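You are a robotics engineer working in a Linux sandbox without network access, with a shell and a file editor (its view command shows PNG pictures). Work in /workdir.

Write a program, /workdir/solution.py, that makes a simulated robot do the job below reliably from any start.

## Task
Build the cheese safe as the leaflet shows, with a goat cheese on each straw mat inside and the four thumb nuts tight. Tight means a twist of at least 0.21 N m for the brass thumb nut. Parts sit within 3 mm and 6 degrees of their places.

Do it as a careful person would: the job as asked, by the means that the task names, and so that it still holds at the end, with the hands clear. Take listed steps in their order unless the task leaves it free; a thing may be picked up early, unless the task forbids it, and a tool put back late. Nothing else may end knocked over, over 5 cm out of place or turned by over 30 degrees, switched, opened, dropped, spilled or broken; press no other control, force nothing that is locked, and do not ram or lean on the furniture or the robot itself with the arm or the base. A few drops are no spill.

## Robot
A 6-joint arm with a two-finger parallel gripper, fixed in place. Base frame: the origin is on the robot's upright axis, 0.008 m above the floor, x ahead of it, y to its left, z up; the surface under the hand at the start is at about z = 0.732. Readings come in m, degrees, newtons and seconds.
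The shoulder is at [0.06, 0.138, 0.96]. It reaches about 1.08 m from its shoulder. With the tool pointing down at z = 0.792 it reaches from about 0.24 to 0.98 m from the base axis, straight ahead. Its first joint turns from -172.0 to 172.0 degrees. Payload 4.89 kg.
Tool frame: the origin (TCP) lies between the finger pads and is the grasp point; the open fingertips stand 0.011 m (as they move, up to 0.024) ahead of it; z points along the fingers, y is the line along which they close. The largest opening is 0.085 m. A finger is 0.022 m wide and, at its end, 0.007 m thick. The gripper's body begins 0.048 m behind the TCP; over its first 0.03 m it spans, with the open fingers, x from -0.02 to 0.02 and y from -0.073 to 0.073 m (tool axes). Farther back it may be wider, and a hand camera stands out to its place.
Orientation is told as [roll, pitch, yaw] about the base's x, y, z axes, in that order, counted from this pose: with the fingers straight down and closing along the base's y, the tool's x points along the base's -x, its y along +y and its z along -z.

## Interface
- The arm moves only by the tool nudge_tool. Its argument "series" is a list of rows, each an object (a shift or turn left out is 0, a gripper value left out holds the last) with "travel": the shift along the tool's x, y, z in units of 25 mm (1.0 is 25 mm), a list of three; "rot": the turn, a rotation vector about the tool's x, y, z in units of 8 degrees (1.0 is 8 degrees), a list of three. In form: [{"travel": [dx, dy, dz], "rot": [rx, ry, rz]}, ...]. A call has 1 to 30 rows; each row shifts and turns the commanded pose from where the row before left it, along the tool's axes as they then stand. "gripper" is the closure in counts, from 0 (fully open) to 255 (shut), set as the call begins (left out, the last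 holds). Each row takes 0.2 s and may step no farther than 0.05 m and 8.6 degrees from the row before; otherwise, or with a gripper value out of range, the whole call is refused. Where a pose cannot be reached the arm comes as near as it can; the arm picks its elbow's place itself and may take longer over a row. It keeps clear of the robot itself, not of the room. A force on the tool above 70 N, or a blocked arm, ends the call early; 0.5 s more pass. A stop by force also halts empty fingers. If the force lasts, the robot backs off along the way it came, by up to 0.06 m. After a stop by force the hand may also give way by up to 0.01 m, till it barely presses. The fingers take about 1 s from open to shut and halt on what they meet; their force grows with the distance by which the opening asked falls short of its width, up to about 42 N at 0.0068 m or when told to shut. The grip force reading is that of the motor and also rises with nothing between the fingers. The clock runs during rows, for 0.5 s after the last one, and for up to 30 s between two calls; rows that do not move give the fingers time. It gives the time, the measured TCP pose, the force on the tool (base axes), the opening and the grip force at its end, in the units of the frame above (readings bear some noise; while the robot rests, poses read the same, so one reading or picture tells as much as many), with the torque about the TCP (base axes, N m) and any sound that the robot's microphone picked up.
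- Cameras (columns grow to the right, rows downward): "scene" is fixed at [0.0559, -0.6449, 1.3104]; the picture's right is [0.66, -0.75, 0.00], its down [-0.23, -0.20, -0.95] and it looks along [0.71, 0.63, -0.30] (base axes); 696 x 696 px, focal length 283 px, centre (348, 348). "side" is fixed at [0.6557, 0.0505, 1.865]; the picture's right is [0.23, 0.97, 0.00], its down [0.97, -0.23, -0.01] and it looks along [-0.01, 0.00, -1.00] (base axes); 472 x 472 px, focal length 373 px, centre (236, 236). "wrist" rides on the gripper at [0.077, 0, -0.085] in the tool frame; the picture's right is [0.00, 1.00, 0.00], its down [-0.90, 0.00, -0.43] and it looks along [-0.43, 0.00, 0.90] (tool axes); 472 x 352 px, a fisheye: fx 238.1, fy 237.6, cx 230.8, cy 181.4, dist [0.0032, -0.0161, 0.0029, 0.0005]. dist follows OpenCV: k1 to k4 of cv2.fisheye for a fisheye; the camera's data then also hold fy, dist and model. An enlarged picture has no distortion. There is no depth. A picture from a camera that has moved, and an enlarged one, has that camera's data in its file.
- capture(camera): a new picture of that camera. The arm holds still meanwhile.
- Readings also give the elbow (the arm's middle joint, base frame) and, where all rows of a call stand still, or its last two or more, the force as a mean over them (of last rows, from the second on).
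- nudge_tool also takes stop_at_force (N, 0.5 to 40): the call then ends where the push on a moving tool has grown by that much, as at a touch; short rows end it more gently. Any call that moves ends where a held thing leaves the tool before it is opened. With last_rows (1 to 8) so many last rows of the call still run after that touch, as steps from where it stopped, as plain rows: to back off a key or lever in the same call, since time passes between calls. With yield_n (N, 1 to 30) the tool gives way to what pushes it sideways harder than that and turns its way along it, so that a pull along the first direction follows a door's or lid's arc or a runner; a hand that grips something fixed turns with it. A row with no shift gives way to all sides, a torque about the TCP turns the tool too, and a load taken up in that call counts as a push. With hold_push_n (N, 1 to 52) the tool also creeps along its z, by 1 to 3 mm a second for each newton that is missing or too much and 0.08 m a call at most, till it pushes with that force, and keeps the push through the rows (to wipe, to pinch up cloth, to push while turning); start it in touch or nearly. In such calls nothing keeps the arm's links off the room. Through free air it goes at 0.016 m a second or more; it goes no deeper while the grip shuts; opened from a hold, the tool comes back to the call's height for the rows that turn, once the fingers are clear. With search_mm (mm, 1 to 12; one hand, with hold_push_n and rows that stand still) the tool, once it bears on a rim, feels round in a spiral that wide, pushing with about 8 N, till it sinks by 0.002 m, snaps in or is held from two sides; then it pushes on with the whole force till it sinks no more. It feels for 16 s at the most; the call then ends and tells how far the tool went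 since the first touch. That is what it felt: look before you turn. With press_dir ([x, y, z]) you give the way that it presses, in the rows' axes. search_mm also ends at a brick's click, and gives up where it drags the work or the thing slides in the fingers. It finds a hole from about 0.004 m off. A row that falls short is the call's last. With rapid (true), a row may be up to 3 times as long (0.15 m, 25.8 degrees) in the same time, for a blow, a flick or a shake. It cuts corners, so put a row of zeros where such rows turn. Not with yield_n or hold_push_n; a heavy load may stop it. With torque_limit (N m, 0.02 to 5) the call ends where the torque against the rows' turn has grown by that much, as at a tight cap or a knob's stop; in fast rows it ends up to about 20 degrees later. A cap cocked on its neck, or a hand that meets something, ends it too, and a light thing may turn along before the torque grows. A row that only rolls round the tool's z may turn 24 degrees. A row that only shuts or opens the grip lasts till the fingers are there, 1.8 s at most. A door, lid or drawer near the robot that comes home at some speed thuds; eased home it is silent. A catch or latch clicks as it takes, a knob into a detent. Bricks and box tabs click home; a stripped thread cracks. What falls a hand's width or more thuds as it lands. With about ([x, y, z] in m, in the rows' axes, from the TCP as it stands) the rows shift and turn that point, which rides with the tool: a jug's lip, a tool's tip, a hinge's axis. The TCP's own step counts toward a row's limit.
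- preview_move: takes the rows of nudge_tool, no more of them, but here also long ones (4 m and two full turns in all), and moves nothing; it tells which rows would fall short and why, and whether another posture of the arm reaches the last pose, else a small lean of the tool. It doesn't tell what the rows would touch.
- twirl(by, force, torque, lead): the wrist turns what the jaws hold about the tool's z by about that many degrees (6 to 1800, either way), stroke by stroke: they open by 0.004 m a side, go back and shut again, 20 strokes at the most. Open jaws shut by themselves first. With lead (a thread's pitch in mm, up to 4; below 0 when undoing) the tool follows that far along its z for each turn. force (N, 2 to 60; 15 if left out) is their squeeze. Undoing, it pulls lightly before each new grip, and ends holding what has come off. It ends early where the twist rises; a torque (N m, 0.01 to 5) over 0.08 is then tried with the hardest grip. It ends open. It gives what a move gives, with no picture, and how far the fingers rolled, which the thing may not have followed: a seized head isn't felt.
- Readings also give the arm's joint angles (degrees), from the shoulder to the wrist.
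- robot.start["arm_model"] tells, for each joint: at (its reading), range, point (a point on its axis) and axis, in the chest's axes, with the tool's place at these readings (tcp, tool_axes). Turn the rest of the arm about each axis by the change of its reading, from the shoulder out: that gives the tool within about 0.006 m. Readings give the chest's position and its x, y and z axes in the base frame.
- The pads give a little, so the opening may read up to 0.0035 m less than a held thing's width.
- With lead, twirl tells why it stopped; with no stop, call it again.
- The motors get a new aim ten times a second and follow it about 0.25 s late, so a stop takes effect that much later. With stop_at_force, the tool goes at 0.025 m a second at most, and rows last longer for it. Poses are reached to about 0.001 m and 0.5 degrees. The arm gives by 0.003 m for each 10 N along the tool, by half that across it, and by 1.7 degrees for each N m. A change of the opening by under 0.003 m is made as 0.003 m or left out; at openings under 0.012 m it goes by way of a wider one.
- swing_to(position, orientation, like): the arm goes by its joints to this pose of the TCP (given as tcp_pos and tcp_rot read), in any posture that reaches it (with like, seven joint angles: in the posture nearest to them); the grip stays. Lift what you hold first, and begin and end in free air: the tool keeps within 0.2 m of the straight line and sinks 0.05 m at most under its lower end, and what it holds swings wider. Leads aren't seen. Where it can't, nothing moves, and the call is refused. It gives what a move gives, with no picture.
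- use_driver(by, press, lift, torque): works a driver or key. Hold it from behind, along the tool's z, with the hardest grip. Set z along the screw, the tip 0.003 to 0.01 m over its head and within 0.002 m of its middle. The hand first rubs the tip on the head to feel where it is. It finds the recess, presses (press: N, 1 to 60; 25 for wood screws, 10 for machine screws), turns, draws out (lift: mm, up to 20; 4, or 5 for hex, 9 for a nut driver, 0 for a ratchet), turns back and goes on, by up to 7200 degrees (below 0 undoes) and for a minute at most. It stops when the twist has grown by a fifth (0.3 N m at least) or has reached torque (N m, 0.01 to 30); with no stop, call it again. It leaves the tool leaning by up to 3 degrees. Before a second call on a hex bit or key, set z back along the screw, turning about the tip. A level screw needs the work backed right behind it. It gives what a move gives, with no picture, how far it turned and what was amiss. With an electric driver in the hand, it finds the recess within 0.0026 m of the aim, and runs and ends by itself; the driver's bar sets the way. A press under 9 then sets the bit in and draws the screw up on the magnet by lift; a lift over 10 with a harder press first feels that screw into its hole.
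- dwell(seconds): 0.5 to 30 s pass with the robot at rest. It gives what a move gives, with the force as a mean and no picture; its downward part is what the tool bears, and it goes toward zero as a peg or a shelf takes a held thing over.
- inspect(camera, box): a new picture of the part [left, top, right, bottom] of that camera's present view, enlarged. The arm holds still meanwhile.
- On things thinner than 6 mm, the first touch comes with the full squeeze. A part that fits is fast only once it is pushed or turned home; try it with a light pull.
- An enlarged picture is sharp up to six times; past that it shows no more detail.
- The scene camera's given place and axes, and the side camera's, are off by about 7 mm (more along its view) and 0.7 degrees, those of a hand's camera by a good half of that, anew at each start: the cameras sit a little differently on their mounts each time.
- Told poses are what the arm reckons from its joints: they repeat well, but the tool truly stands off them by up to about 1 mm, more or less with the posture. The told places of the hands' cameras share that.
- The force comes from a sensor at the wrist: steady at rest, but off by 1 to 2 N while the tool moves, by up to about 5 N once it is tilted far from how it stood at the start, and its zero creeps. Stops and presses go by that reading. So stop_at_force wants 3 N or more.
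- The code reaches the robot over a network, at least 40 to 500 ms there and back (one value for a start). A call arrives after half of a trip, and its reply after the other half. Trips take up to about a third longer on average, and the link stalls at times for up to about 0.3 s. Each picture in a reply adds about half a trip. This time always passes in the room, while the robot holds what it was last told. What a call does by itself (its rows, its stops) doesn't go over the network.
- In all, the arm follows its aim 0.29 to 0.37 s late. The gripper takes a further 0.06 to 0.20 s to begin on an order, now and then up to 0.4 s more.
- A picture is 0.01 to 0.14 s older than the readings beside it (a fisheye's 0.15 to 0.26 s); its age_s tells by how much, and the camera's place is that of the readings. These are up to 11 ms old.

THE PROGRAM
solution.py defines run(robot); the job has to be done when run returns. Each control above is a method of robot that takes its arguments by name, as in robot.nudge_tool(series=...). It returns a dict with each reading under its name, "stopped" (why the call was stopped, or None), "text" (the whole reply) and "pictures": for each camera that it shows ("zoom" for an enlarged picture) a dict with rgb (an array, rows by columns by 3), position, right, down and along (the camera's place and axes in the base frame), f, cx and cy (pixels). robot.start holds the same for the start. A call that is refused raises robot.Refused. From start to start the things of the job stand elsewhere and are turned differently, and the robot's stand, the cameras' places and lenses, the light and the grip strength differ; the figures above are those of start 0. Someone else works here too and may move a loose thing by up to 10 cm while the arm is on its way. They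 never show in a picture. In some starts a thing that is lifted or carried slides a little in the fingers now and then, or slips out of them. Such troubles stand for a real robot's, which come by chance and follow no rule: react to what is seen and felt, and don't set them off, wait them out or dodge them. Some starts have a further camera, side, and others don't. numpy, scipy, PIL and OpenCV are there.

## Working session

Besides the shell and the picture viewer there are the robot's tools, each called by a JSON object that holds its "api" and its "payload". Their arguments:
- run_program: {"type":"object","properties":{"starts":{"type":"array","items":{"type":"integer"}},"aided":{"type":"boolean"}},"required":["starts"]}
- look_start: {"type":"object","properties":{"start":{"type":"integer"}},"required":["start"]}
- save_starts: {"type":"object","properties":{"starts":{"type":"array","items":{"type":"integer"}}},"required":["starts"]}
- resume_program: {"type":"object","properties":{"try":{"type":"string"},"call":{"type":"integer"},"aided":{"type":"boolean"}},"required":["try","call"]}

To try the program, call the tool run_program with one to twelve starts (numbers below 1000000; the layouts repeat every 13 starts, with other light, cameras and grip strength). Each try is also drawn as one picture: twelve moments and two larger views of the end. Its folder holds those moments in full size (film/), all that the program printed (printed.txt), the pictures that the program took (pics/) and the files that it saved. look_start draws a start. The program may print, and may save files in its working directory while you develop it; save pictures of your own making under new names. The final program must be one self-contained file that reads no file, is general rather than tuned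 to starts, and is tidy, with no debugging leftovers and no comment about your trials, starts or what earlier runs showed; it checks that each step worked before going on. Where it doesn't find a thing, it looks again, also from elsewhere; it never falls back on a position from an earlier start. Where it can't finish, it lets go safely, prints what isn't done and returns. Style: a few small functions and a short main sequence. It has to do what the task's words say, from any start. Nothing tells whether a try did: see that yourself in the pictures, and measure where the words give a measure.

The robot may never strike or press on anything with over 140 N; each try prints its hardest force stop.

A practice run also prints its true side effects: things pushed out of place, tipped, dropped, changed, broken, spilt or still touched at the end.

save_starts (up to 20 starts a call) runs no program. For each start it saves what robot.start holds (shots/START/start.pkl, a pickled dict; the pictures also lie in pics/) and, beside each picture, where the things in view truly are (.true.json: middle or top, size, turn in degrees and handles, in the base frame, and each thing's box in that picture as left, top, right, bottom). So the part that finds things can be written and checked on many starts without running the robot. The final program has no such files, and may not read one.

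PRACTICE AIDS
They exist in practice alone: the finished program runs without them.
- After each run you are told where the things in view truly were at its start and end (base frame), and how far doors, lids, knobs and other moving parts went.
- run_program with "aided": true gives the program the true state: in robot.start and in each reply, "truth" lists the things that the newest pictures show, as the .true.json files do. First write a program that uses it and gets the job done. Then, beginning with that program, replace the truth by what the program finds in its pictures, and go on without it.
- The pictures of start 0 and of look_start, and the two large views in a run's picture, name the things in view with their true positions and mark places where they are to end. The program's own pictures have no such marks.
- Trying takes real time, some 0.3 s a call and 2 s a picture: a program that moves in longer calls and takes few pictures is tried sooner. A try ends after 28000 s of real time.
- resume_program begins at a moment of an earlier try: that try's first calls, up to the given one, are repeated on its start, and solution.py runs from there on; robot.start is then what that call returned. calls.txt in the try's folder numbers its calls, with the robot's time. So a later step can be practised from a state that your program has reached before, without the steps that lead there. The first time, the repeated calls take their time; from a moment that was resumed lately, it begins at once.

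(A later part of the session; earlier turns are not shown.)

View /workdir/pics/a.png

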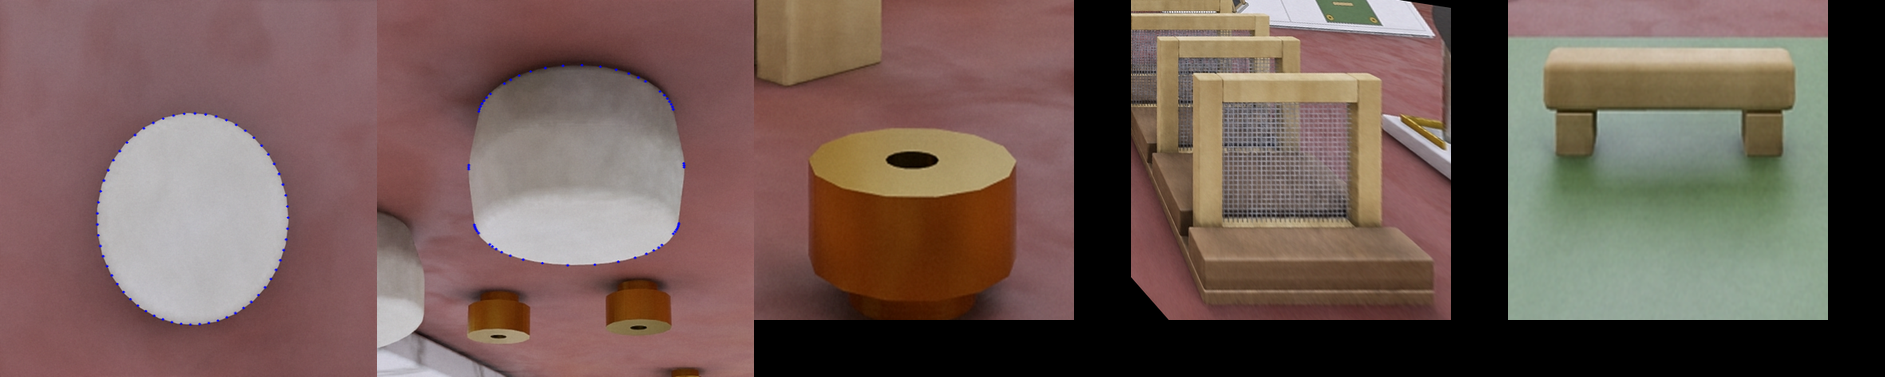

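View /workdir/runs/009_start0/film.png

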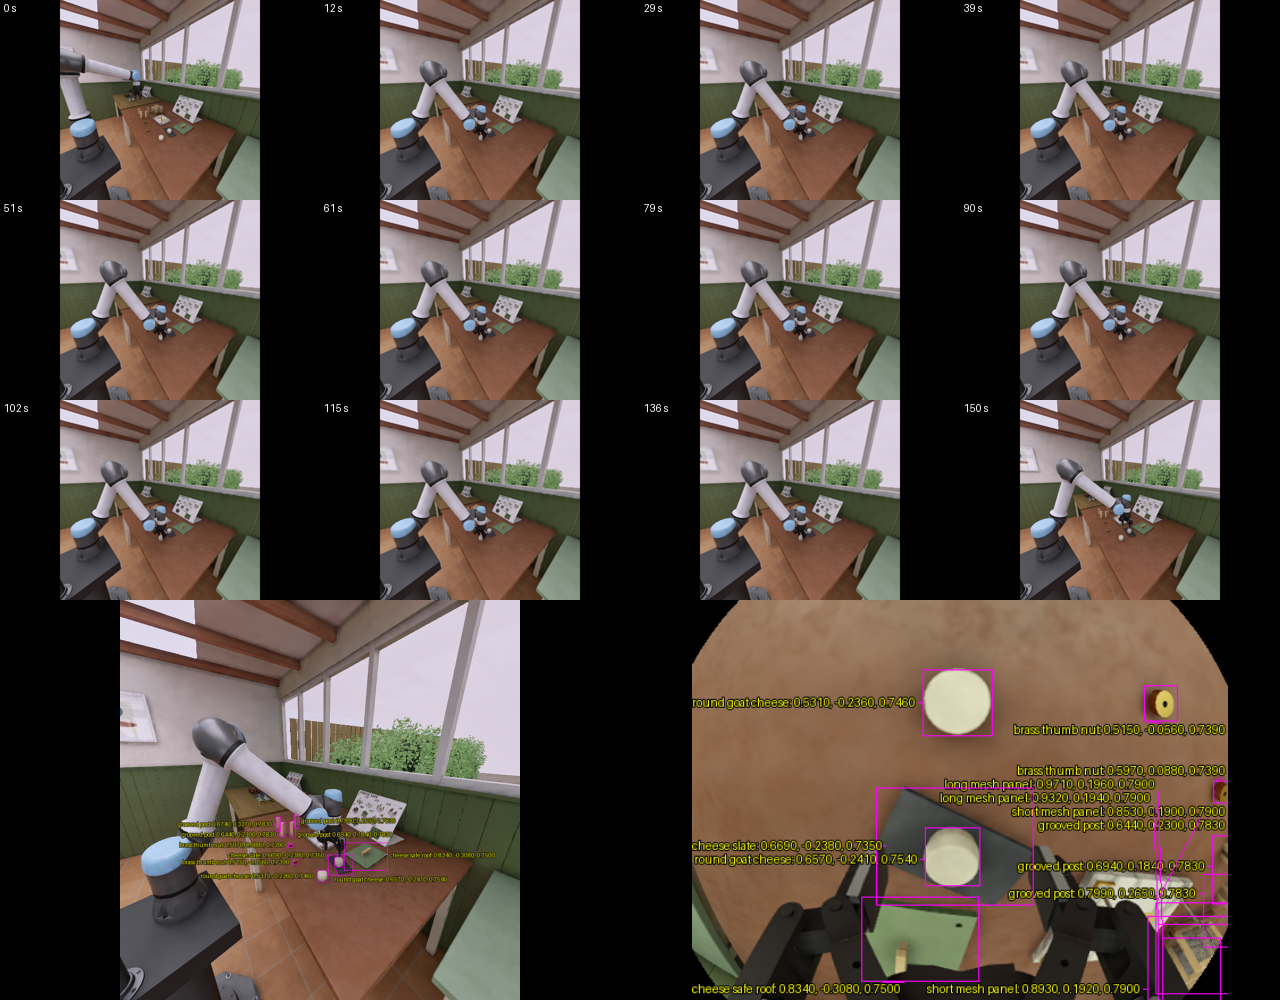

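```bash
cd /workdir && ls && ls src runs && cat src/a_core.py
```

```text
ba0.py
lib0.py
meas.py
meas2.py
meas3.py
mont.py
pics
runs
shots
solution.py
src
start0
vis0.py
x9.pkl
runs:
002_start0
003_start0
005_start0
005_start9
006_start9
007_start0
008_start0
009_start0
010_start0
010_start1
010_start11
010_start2
010_start5
010_start6

src:
a_core.py
dev_head.py
x_survey.py
"""Builds the cheese safe: cheeses, posts, short panels, long panels, roof, thumb nuts.

Everything is measured in enlarged pictures of the wrist camera, by fitting the parts' outlines
to their edges. Poses are 4 x 4 frames in metres. A part's frame lies in the middle of its top
face. Shapes are given in kit millimetres, whose true length is measured on the base.
"""
from dataclasses import dataclass
from itertools import combinations, product

import cv2
import numpy as np
from scipy import ndimage
from scipy.spatial.transform import Rotation


class Trouble(Exception):
    """A step did not work."""


# ---------------------------------------------------------------- frames

UP = np.array([0.0, 0.0, 1.0])
FINGERS_DOWN = np.diag([-1.0, 1.0, -1.0, 1.0])
norm, inv = np.linalg.norm, np.linalg.inv


def frame(x=0.0, y=0.0, z=0.0, roll=0.0, pitch=0.0, yaw=0.0):
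    pose = np.eye(4)
    pose[:3, :3] = Rotation.from_euler("xyz", [roll, pitch, yaw], degrees=True).as_matrix()
    pose[:3, 3] = x, y, z
    return pose


def twist(shift, rotvec):
    pose = np.eye(4)
    pose[:3, :3] = cv2.Rodrigues(np.array(rotvec, float))[0]
    pose[:3, 3] = shift
    return pose


def apply(pose, points):
    return np.asarray(points) @ pose[:3, :3].T + pose[:3, 3]


def unit(v):
    return v / (norm(v, axis=-1, keepdims=True) + 1e-12)


def raised(pose, height):
    return frame(z=height) @ pose


def yaw_of(pose):
    return np.degrees(np.arctan2(pose[1, 0], pose[0, 0]))


def turn_between(a, b):
    """The rotation vector from pose a to pose b, in a's axes and in degrees."""
    return Rotation.from_matrix(a[:3, :3].T @ b[:3, :3]).as_rotvec(degrees=True)


def gap(a, b):
    return norm(a[:3, 3] - b[:3, 3])


# ---------------------------------------------------------------- the arm

SHOULDER = np.array([0.06, 0.0, 0.96])
HAND_LENGTH, WRIST_LINK, WRIST_SIDE = 0.2423, 0.1, 0.1327
MAX_STRETCH, MAX_ROLL = 0.808, 165.0
MAX_OPENING = 0.085


def wrist_axes(position, axis):
    """The tool's axes with the last joint at zero, and how far the elbow has to stretch."""
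    wrist = position - HAND_LENGTH * axis - SHOULDER
    pan = np.arctan2(wrist[1], wrist[0]) - np.arcsin(min(1.0, WRIST_SIDE / norm(wrist[:2])))
    side = np.array([-np.sin(pan), np.cos(pan), 0.0])
    link = unit(np.cross(axis, side))
    stretch = norm(wrist - WRIST_SIDE * side - WRIST_LINK * link)
    return np.c_[-link, np.cross(link, axis), axis], stretch


def posture(pose):
    """The arm's stretch (m) and the angle of its last joint (degrees) at a tool pose."""
    axes, stretch = wrist_axes(pose[:3, 3], pose[:3, 2])
    x, y, _ = pose[:3, 0] @ axes
    return stretch, np.degrees(np.arctan2(y, x))


def tool_pose(position, axis=-UP, roll=0.0):
    pose = frame(*position)
    pose[:3, :3] = wrist_axes(pose[:3, 3], axis)[0]
    return pose @ frame(yaw=roll)


def reachable(pose):
    stretch, roll = posture(pose)
    return 0.16 < stretch <= MAX_STRETCH and abs(roll) <= MAX_ROLL


def within_reach(pose, pivot=None):
    """The pose, leant about a pivot as far as the arm needs in order to reach it."""
    pivot = pose[:3, 3] if pivot is None else pivot
    lean = twist(pivot, 0.01 * unit(np.cross(pivot - SHOULDER, UP))) @ frame(*-pivot)
    for _ in range(90):
        if posture(pose)[0] <= MAX_STRETCH + 0.003:
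            break
        pose = lean @ pose
    return pose


def rows_between(a, b, step):
    """Rows for a straight move in which the last joint turns evenly, clear of its ends."""
    roll_a, roll_b = posture(a)[1], posture(b)[1]
    count = int(max(gap(a, b) / step, abs(roll_b - roll_a) / 12)) + 1
    while True:
        way = [within_reach(tool_pose(mix[:3, 3], unit(mix[:3, 2]), roll)) for mix, roll in
               zip(np.linspace(a, b, count + 1), np.linspace(roll_a, roll_b, count + 1))]
        way = [a] + way[1:-1] + [b]
        rows = [{"travel": ((inv(p) @ q)[:3, 3] / 0.025).tolist(),
                 "rot": (turn_between(p, q) / 8).tolist()} for p, q in zip(way, way[1:])]
        if max(norm(row["rot"]) for row in rows) <= 1.05 or count > 200:
            return rows
        count += 1 + count // 8


class Arm:
    """Moves the tool and keeps the newest readings."""

    def __init__(self, robot):
        self.robot = robot
        self.note(robot.start)

    def note(self, reply):
        self.pose = frame(*reply["tcp_pos"], *reply["tcp_rot"]) @ FINGERS_DOWN
        self.force, self.moment = np.array(reply["force"]), np.array(reply["moment"])
        self.opening, self.squeeze = reply["grip_width"], reply["gripper_force"]
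        return reply

    def move(self, *poses, step=0.04, **options):
        """Goes through the poses and comes to rest. Tells whether nothing stopped it."""
        way = (self.pose,) + poses
        rows = [row for a, b in zip(way, way[1:]) for row in rows_between(a, b, step) + [{}]]
        rows.append({})
        for first in range(0, len(rows), 30):
            reply = self.note(self.robot.nudge_tool(series=rows[first:first + 30], **options))
            if reply["stopped"]:
                return False
        return True

    def travel(self, goal, height):
        """Goes to a pose by way of the free air above a height."""
        ends = [within_reach(raised(p, max(0.0, height - p[2, 3]))) for p in (self.pose, goal)]
        if not self.move(*ends, goal):
            raise Trouble("the arm was stopped on its way")

    def jaws(self, opening):
        counts = int(np.clip(round(255 * (1 - opening / MAX_OPENING)), 0, 255))
        self.note(self.robot.nudge_tool(series=[{}], gripper=counts))


# ---------------------------------------------------------------- the parts' shapes
# An outline is an array of edge points with their tangents, as seen from a point `eye`.

CORNERS = np.array([[1, 1], [-1, 1], [-1, -1], [1, -1]])
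RODS = CORNERS * [85.0, 65.0]
SLAB, ROD_TOP, MAT_X, MAT_RADIUS = 18.0, 129.5, 38.0, 30.9
POST_HEIGHT, PANEL_HEIGHT, RACK_FLOOR = 110.0, 109.0, 8.0


def circle(centre, radius, count=32):
    angle = np.linspace(0, 2 * np.pi, count, endpoint=False)
    out = np.c_[np.cos(angle), np.sin(angle), np.zeros(count)]
    return np.c_[centre + radius * out, np.cross(UP, out)]


def line(a, b, count=8):
    a, b = np.array(a, float), np.array(b, float)
    return np.c_[np.linspace(a, b, count + 2)[1:-1], np.tile(unit(b - a), (count, 1))]


def polygon(corners, z, count=8):
    return np.vstack([line([*a, z], [*b, z], count)
                      for a, b in zip(corners, np.roll(corners, -1, axis=0))])


def rounded(edges, radius, eye):
    """The silhouette of round bars that run along the edges."""
    out = unit(np.cross(edges[:, 3:], eye - edges[:, :3]))
    return np.c_[edges[:, :3] + radius * out, edges[:, 3:]]


def facing(edges, eye):
    """How squarely the wall under each level edge faces the eye, from -1 to 1."""
    return (unit(eye - edges[:, :3]) * np.cross(edges[:, 3:], UP)).sum(1)


def slab_outline(eye):
    rim = rounded(polygon(CORNERS * [106.0, 86.0], -2.0, 24), 2.0, eye)
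    return rim[facing(rim, eye) < -0.01]


def base_outline(eye):
    mats = [circle([x, 0, 0], MAT_RADIUS, 48) for x in (-MAT_X, MAT_X)]
    rods = [rounded(line([*rod, a], [*rod, b]), 2.85, eye)
            for rod in RODS for a, b in ((20, 120), (120, 20))]
    return np.vstack([slab_outline(eye)] + mats + rods)


# ---------------------------------------------------------------- the camera

class View:
    """One enlarged picture, with the hand as it stood."""

    def __init__(self, picture, mount, tool, opening):
        self.rgb = picture["rgb"].astype(np.float32)
        self.focal = picture["f"]
        self.centre = np.array([picture["cx"], picture["cy"]]) - 0.5
        self.told = camera_frame(picture)
        self.pose = self.told @ mount
        self.tool, self.opening = tool, opening

    def project(self, points):
        local = (points - self.pose[:3, 3]) @ self.pose[:3, :3]
        return self.focal * local[..., :2] / np.maximum(local[..., 2:], 1e-3) + self.centre

    def shows(self, points):
        """Which points lie in the picture and not behind the hand."""
        pixels = self.project(points)
        seen = (pixels > 3).all(-1) & (pixels < len(self.rgb) - 4).all(-1)
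        eye, local = apply(inv(self.tool), self.pose[:3, 3]), apply(inv(self.tool), points)
        tip, pad = fingertip(self.opening) + 0.001, self.opening / 2 + 0.001
        for x, inner, outer, end in ((0.011, pad, pad + 0.012, tip), (0.0, pad, pad + 0.012, tip),
                                     (-0.011, pad - 0.002, pad + 0.012, tip),
                                     (0.018, pad, 0.075, tip - 0.036), (0.03, 0.0, 0.075, -0.046)):
            share = (eye[0] - x) / np.maximum(eye[0] - local[..., 0], 1e-6)
            _, y, z = np.moveaxis(eye + share[..., None] * (local - eye), -1, 0)
            seen &= ~((share < 1) & (abs(y) >= inner) & (abs(y) < outer) & (z < end))
        return seen

    def sample(self, pixels):
        return cv2.remap(self.rgb, pixels.astype(np.float32), None, cv2.INTER_LINEAR,
                         borderMode=cv2.BORDER_REPLICATE)

    def edges_near(self, points, tangents, reach):
        """Seeks an edge across each tangent: gives its pixel, its normal and its strength."""
        pixels = self.project(points)
        along = unit(self.project(points + 1e-4 * tangents) - pixels)
        normal = np.c_[-along[:, 1], along[:, 0]]
        steps = np.arange(-reach - 1, reach + 1.01, 0.5)
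        lanes = pixels[:, None] + steps[:, None] * normal[:, None]
        profile = np.mean([self.sample(lanes + k * along[:, None]) for k in (-1.5, 0, 1.5)], 0)
        slope = 2 * norm(ndimage.gaussian_filter1d(profile, 1.6, 1, 1, mode="nearest"), axis=2)
        before, at, after = slope[:, :-2], slope[:, 1:-1], slope[:, 2:]
        peaks = at * ((at >= before) & (at > after))
        best = np.argmax(np.sqrt(peaks) * np.exp(-0.5 * (steps[1:-1] / reach) ** 2), axis=1)
        pick = np.arange(len(best)), best
        fine = 0.25 * (before - after)[pick] / np.minimum((before - 2 * at + after)[pick], -1e-6)
        offset = steps[best + 1] + np.clip(fine, -0.25, 0.25)
        return pixels + offset[:, None] * normal, normal, peaks[pick]


def fingertip(opening):
    """How far the fingertips stand ahead of the TCP."""
    return np.sqrt(0.0572 ** 2 - (opening / 2 - 0.006) ** 2) - 0.033


def camera_frame(picture):
    pose = frame(*picture["position"])
    axes = np.c_[picture["right"], picture["down"], picture["along"]]
    pose[:3, :3] = Rotation.from_matrix(axes).as_matrix()
    return pose


class Camera:
    """The wrist camera, with the error of its mount and the length of a kit millimetre."""

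    def __init__(self, arm):
        self.arm = arm
        self.lens = arm.robot.start["pictures"]["wrist"]
        self.on_tool = inv(arm.pose) @ camera_frame(self.lens)
        self.mount = np.eye(4)
        self.mm = 0.001

    def snap(self, point, radius):
        """An enlarged picture of a ball of space."""
        x, y, z = apply(inv(self.arm.pose @ self.on_tool @ self.mount), point)
        lens = self.lens
        middle = lens["f"] * np.arctan2(np.hypot(x, y), z) * unit(np.array([x, y]))
        size = np.array(lens["rgb"].shape[1::-1])
        middle = np.clip(middle + [lens["cx"], lens["cy"]], 0, size)
        half = max(35.0, lens["f"] * np.arctan(radius / norm([x, y, z])))
        box = np.clip([middle - half, middle + half], 0, size).astype(int).ravel().tolist()
        picture = self.arm.robot.inspect(camera="wrist", box=box)["pictures"]["zoom"]
        return View(picture, self.mount, self.arm.pose, self.arm.opening)

    def stance(self, point, distance, roll=0.0, ahead=5.0, aside=0.0, axis=-UP):
        """A tool pose that shows a point so many degrees ahead of and beside the tool's axis."""
        ray = unit(np.array([-np.tan(np.radians(ahead)), np.tan(np.radians(aside)), 1.0]))
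        back = self.on_tool[:3, 3] + distance * ray
        return within_reach(tool_pose(point, axis, roll) @ frame(*-back), np.asarray(point))

    def fit(self, views, outline, pose, spread, reach=4.0):
        """Fits an outline to the views. Gives its pose and the share of it that lies on edges.

        spread tells how far off the pose may be along (mm) and about (degrees) its own axes.
        Seven more values free the kit's size (percent) and the camera's mount, which are kept.
        reach (mm) is how far from the outline edges are sought at first.
        """
        units = np.r_[[1e-3] * 3, [np.pi / 180] * 3, 0.01, [1e-3] * 3, [np.pi / 180] * 3]
        scale = np.diag(units)[:, :len(spread)] * spread
        values = np.zeros(len(spread))

        def state(v):
            x = scale @ v
            return (pose @ twist(x[:3], x[3:6]), self.mm * (1 + x[6]),
                    self.mount @ twist(x[7:10], x[10:]))

        for share in (1.0, 0.7, 0.5, 0.3, 0.15, 0.0, 0.0):
            states = [state(values + d) for d in np.r_[1e-3 * np.eye(len(values)), [0 * values]]]
            found = [edge_errors(view, outline, states, share * reach / 1000) for view in views]
            errors, slopes, strength, widths = (np.concatenate(part) for part in zip(*found))
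            change = np.zeros(len(values))
            for _ in range(6):
                left = errors + slopes @ change
                weight = np.clip(strength / 12 - 0.2, 0, 1) / (widths ** 2 / 9 + left ** 2)
                weighted = slopes.T * weight
                change = -np.linalg.solve(weighted @ slopes + np.eye(len(values)),
                                          weighted @ errors + values)
            values += change
        pose, self.mm, self.mount = state(values)
        on_edge = (abs(left) < 0.6 * widths) & (strength > 3.5)
        return pose, on_edge.sum() / max(len(on_edge), 20)


def edge_errors(view, outline, states, reach):
    """How many pixels the outline is off the edges in the last state, and how that changes
    toward each other state; also the edges' strengths and the width that was searched."""
    pose, mm, mount = states[-1]
    view.pose = view.told @ mount
    edges = outline(apply(inv(pose), view.pose[:3, 3]) / mm)
    points = apply(pose, edges[:, :3] * mm)
    width = max(2.0, max(reach, 0.0005) * view.focal / gap(view.pose, pose))
    found, normal, strength = view.edges_near(points, edges[:, 3:] @ pose[:3, :3].T, width)
    errors = []
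    for pose, mm, mount in states:
        view.pose = view.told @ mount
        errors.append(((view.project(apply(pose, edges[:, :3] * mm)) - found) * normal).sum(1))
    seen = view.shows(points)
    errors = np.array(errors)[:, seen]
    return errors[-1], (errors[:-1] - errors[-1]).T * 1e3, strength[seen], np.full(seen.sum(), width)


# ---------------------------------------------------------------- finding things in a picture

class Plan:
    """A view redrawn from straight above on a level plane, one pixel to the kit millimetre."""

    def __init__(self, view, centre, radius, mm):
        steps = np.arange(-radius, radius, mm)
        self.corner, self.mm = centre + [-radius, -radius, 0.0], mm
        points = centre + np.dstack(np.meshgrid(steps, steps, [0.0]))
        self.rgb = view.sample(view.project(points))
        self.seen = view.shows(points)
        red, green, blue = np.moveaxis(cv2.GaussianBlur(self.rgb, (0, 0), 0.8) + 5, -1, 0)
        self.light = green
        self.redness, self.yellowness = np.log(red / green), np.log(green / blue)

    def pose(self, column, row, yaw=0.0):
        return frame(*(self.corner + [column * self.mm, row * self.mm, 0.0]), yaw=yaw)

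    def blobs(self, mask, thinnest):
        """The patches of a mask, each as pose, length, width and filled share of that box."""
        disc = cv2.getStructuringElement(cv2.MORPH_ELLIPSE, (thinnest, thinnest))
        mask = cv2.morphologyEx((mask & self.seen).astype(np.uint8), cv2.MORPH_OPEN, disc)
        for contour in cv2.findContours(mask, cv2.RETR_EXTERNAL, cv2.CHAIN_APPROX_NONE)[0]:
            middle, (length, width), yaw = cv2.minAreaRect(contour)
            if length < width:
                length, width, yaw = width, length, yaw + 90
            yield self.pose(*middle, yaw), length, width, cv2.contourArea(contour) / (length * width + 1)


def spot_base(plan):
    """The base, as told by its two round mats."""
    mats = [pose[:3, 3] for pose, length, width, filled in
            plan.blobs((plan.yellowness > 0.2) & (plan.redness < 0.25), 15)
            if 48 < width and length < 76 and 0.65 < filled < 0.88]
    for a, b in combinations(mats, 2):
        if abs(norm(b - a) / plan.mm - 2 * MAT_X) < 13:
            return frame(*(a + b) / 2, yaw=np.degrees(np.arctan2(*(b - a)[1::-1])))
    return None
```

```bash
cd /workdir && cat src/dev_head.py src/x_survey.py mont.py; cat shots/0/pics/000_side.true.json | python3 -c "
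import json,sys
d=json.load(sys.stdin)
print(type(d))
for t in (d if isinstance(d,list) else d.get('things',d)): print(t)
"
```

```text
import pickle as _pk, time as _time
class _Rec:
    def __init__(s,robot):
        s._r=robot;s.start=robot.start;s.Refused=robot.Refused;s.log=[('start',{},s.strip(robot.start))];s.n=0;s.npic=0;s.truth=robot.start.get('truth');s.t=0
    def strip(s,r):
        r=dict(r);r['pictures']={k:{a:b for a,b in v.items() if a!='rgb'} for k,v in r.get('pictures',{}).items()};return r
    def __getattr__(s,name):
        def call(**kw):
            r=getattr(s._r,name)(**kw);s.n+=1
            s.log.append((name,kw,s.strip(r)));s.truth=r.get('truth');s.t=r.get('t',s.t)
            if name=='inspect': s.npic+=1
            extra=[l for l in r['text'].split('\n') if l.split(':')[0] not in('t','tcp_pos','tcp_rot','force','moment','grip_width','gripper_force','joint angles','elbow','chest position','chest axes',"joints allow a turn about the tool's z") and 'of its own' not in l and 'mean' not in l[:30]]
            if extra or r['stopped']: print(f'  [call {s.n} {name} t={s.t}]',r['stopped'],extra)
            return r
        return call
    def save(s): _pk.dump(s.log,open('log.pkl','wb'))
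def _f(p):
    e=Rotation.from_matrix(p[:3,:3]).as_euler('xyz',degrees=True)
    return '(%.1f %.1f %.1f | %.1f %.1f %.1f)'%(*(p[:3,3]*1e3),*e)
def run(robot):
    robot=_Rec(robot)
    try: _run(robot)
    finally: robot.save()
def _run(robot):
    arm=Arm(robot);cam=Camera(arm)
    P=np.array([0.65,0.15,0.755])
    arm.travel(cam.stance(P,0.5,ahead=12),1.0)
    v=cam.snap(P,0.4);base=spot_base(Plan(v,P,0.45,0.001));print(_f(base))
    views=[]
    out=unit((base[:3,3]-SHOULDER)*[1,1,0]);left=np.cross(UP,out)
    for roll,aside,lo,ll,d in [(0,0,0,0,.28),(90,18,0,0,.3),(90,-18,0,0,.3),(0,0,0.2,.5,.33),(0,0,0.65,0,.33),(0,0,0.2,-.5,.33),(-90,-18,0,0,.3),(-90,18,0,0,.3)]:
        arm.travel(cam.stance(base[:3,3],d,roll,8,aside,unit(lo*out+ll*left-UP)),0.95)
        views.append(cam.snap(base[:3,3]+[0,0,.03],0.14))
    base,q=cam.fit(views,base_outline,base,[8,8,15,.1,.1,3,5,4,4,4,.5,.5,.5],16)
    base,q=cam.fit(views,base_outline,base,[8,8,15,.1,.1,3,5,4,4,4,.5,.5,.5],4)
    print(_f(base),q,cam.mm,_f(cam.mount))
    _pk.dump((base,cam.mm,cam.mount),open('cal.pkl','wb'))
    for dx,dy in [(.1,-.3),(-.15,-.3),(-.15,0),(.1,0),(.1,.3),(-.15,.3)]:
        P=base[:3,3]+[dx,dy,0]
        arm.travel(cam.stance(P,0.42,ahead=10),1.0)
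        cam.snap(P,0.22)
    print(robot.t)
import sys
from PIL import Image
def mont(files,out,cols=3,scale=1.0,crop=None):
    ims=[Image.open(f).convert('RGB') if isinstance(f,str) else Image.fromarray(f) for f in files]
    if crop: ims=[i.crop(crop) for i in ims]
    ims=[i.resize((int(i.width*scale),int(i.height*scale)),Image.LANCZOS) for i in ims]
    w=max(i.width for i in ims);h=max(i.height for i in ims)
    rows=(len(ims)+cols-1)//cols
    M=Image.new('RGB',(w*cols,h*rows))
    for k,i in enumerate(ims): M.paste(i,((k%cols)*w,(k//cols)*h))
    M.save(out)
if __name__=='__main__':
    mont(sys.argv[4:],sys.argv[1],int(sys.argv[2]),float(sys.argv[3]))
<class 'dict'>
{'name': 'grooved post', 'centre': [0.694, 0.184, 0.783], 'size': [0.024, 0.024, 0.103], 'yaw': -77.0, 'tilt': 0, 'foot_top_z': [0.732, 0.834], 'box': [276, 242, 292, 253]}
{'name': 'grooved post', 'centre': [0.644, 0.23, 0.783], 'size': [0.024, 0.024, 0.103], 'yaw': 15.0, 'tilt': 0, 'foot_top_z': [0.732, 0.834], 'box': [288, 220, 304, 233]}
{'name': 'grooved post', 'centre': [0.799, 0.265, 0.783], 'size': [0.024, 0.024, 0.103], 'yaw': 162.0, 'tilt': 0, 'foot_top_z': [0.732, 0.834], 'box': [311, 271, 328, 283]}
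{'name': 'grooved post', 'centre': [0.674, 0.327, 0.783], 'size': [0.024, 0.024, 0.103], 'yaw': 65.0, 'tilt': 0, 'foot_top_z': [0.732, 0.834], 'box': [321, 224, 340, 235]}
{'name': 'short mesh panel', 'centre': [0.853, 0.19, 0.79], 'size': [0.107, 0.006, 0.102], 'yaw': -87.0, 'tilt': 0, 'foot_top_z': [0.739, 0.841], 'box': [278, 294, 320, 310]}
{'name': 'short mesh panel', 'centre': [0.893, 0.192, 0.79], 'size': [0.107, 0.006, 0.102], 'yaw': -87.0, 'tilt': 0, 'foot_top_z': [0.739, 0.841], 'box': [282, 306, 324, 324]}
{'name': 'long mesh panel', 'centre': [0.932, 0.194, 0.79], 'size': [0.145, 0.006, 0.102], 'yaw': -87.0, 'tilt': 0, 'foot_top_z': [0.739, 0.841], 'box': [279, 317, 335, 340]}
{'name': 'long mesh panel', 'centre': [0.971, 0.196, 0.79], 'size': [0.145, 0.006, 0.102], 'yaw': -87.0, 'tilt': 0, 'foot_top_z': [0.739, 0.841], 'box': [283, 329, 339, 354]}
{'name': 'round goat cheese', 'centre': [0.657, -0.241, 0.754], 'size': [0.047, 0.047, 0.03], 'yaw': 119.0, 'tilt': 0, 'foot_top_z': [0.739, 0.769], 'box': [131, 259, 148, 275]}
{'name': 'round goat cheese', 'centre': [0.531, -0.236, 0.746], 'size': [0.047, 0.047, 0.03], 'yaw': -97.0, 'tilt': 0, 'foot_top_z': [0.731, 0.761], 'box': [124, 217, 141, 233]}
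{'name': 'cheese safe roof', 'centre': [0.834, -0.308, 0.75], 'size': [0.194, 0.157, 0.037], 'yaw': 170.0, 'tilt': 0, 'foot_top_z': [0.731, 0.769], 'box': [104, 295, 160, 363]}
{'name': 'brass thumb nut', 'centre': [0.515, -0.056, 0.739], 'size': [0.024, 0.024, 0.016], 'yaw': 79.0, 'tilt': 0, 'foot_top_z': [0.732, 0.747], 'box': [187, 202, 195, 211]}
{'name': 'brass thumb nut', 'centre': [0.597, 0.088, 0.739], 'size': [0.024, 0.024, 0.016], 'yaw': 79.0, 'tilt': 0, 'foot_top_z': [0.732, 0.747], 'box': [240, 218, 248, 227]}
{'name': 'brass thumb nut', 'centre': [0.952, -0.068, 0.739], 'size': [0.024, 0.024, 0.016], 'yaw': 68.0, 'tilt': 0, 'foot_top_z': [0.732, 0.747], 'box': [214, 346, 223, 355]}
{'name': 'brass thumb nut', 'centre': [0.959, 0.062, 0.739], 'size': [0.024, 0.024, 0.016], 'yaw': -148.0, 'tilt': 0, 'foot_top_z': [0.732, 0.747], 'box': [258, 338, 266, 347]}
{'name': 'cheese safe base', 'centre': [0.793, -0.016, 0.8], 'size': [0.202, 0.165, 0.138], 'yaw': -103.0, 'tilt': 0, 'foot_top_z': [0.731, 0.869], 'box': [190, 266, 258, 325]}
```

View /workdir/start0/pics/000_side.png

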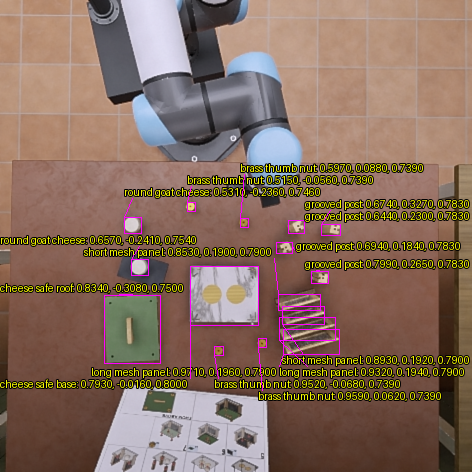

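```bash
cd /workdir && ls runs/010_start5/pics | head -40; for s in 0 5; do f=$(ls runs/010_start$s/pics/*zoom.png | tail -6); python3 mont.py pics/m$s.png 3 1 $f; done; f=$(ls runs/006_start9/pics/*zoom.png); echo $f | wc -w; python3 mont.py pics/m9.png 5 0.6 $f
```

```text
000_scene.json
000_scene.png
000_side.json
000_side.png
000_wrist.json
000_wrist.png
002_zoom.json
002_zoom.png
005_zoom.json
005_zoom.png
007_zoom.json
007_zoom.png
010_zoom.json
010_zoom.png
013_zoom.json
013_zoom.png
015_zoom.json
015_zoom.png
018_zoom.json
018_zoom.png
020_zoom.json
020_zoom.png
023_zoom.json
023_zoom.png
026_zoom.json
026_zoom.png
028_zoom.json
028_zoom.png
031_zoom.json
031_zoom.png
033_zoom.json
033_zoom.png
036_zoom.json
036_zoom.png
038_zoom.json
038_zoom.png
33
```

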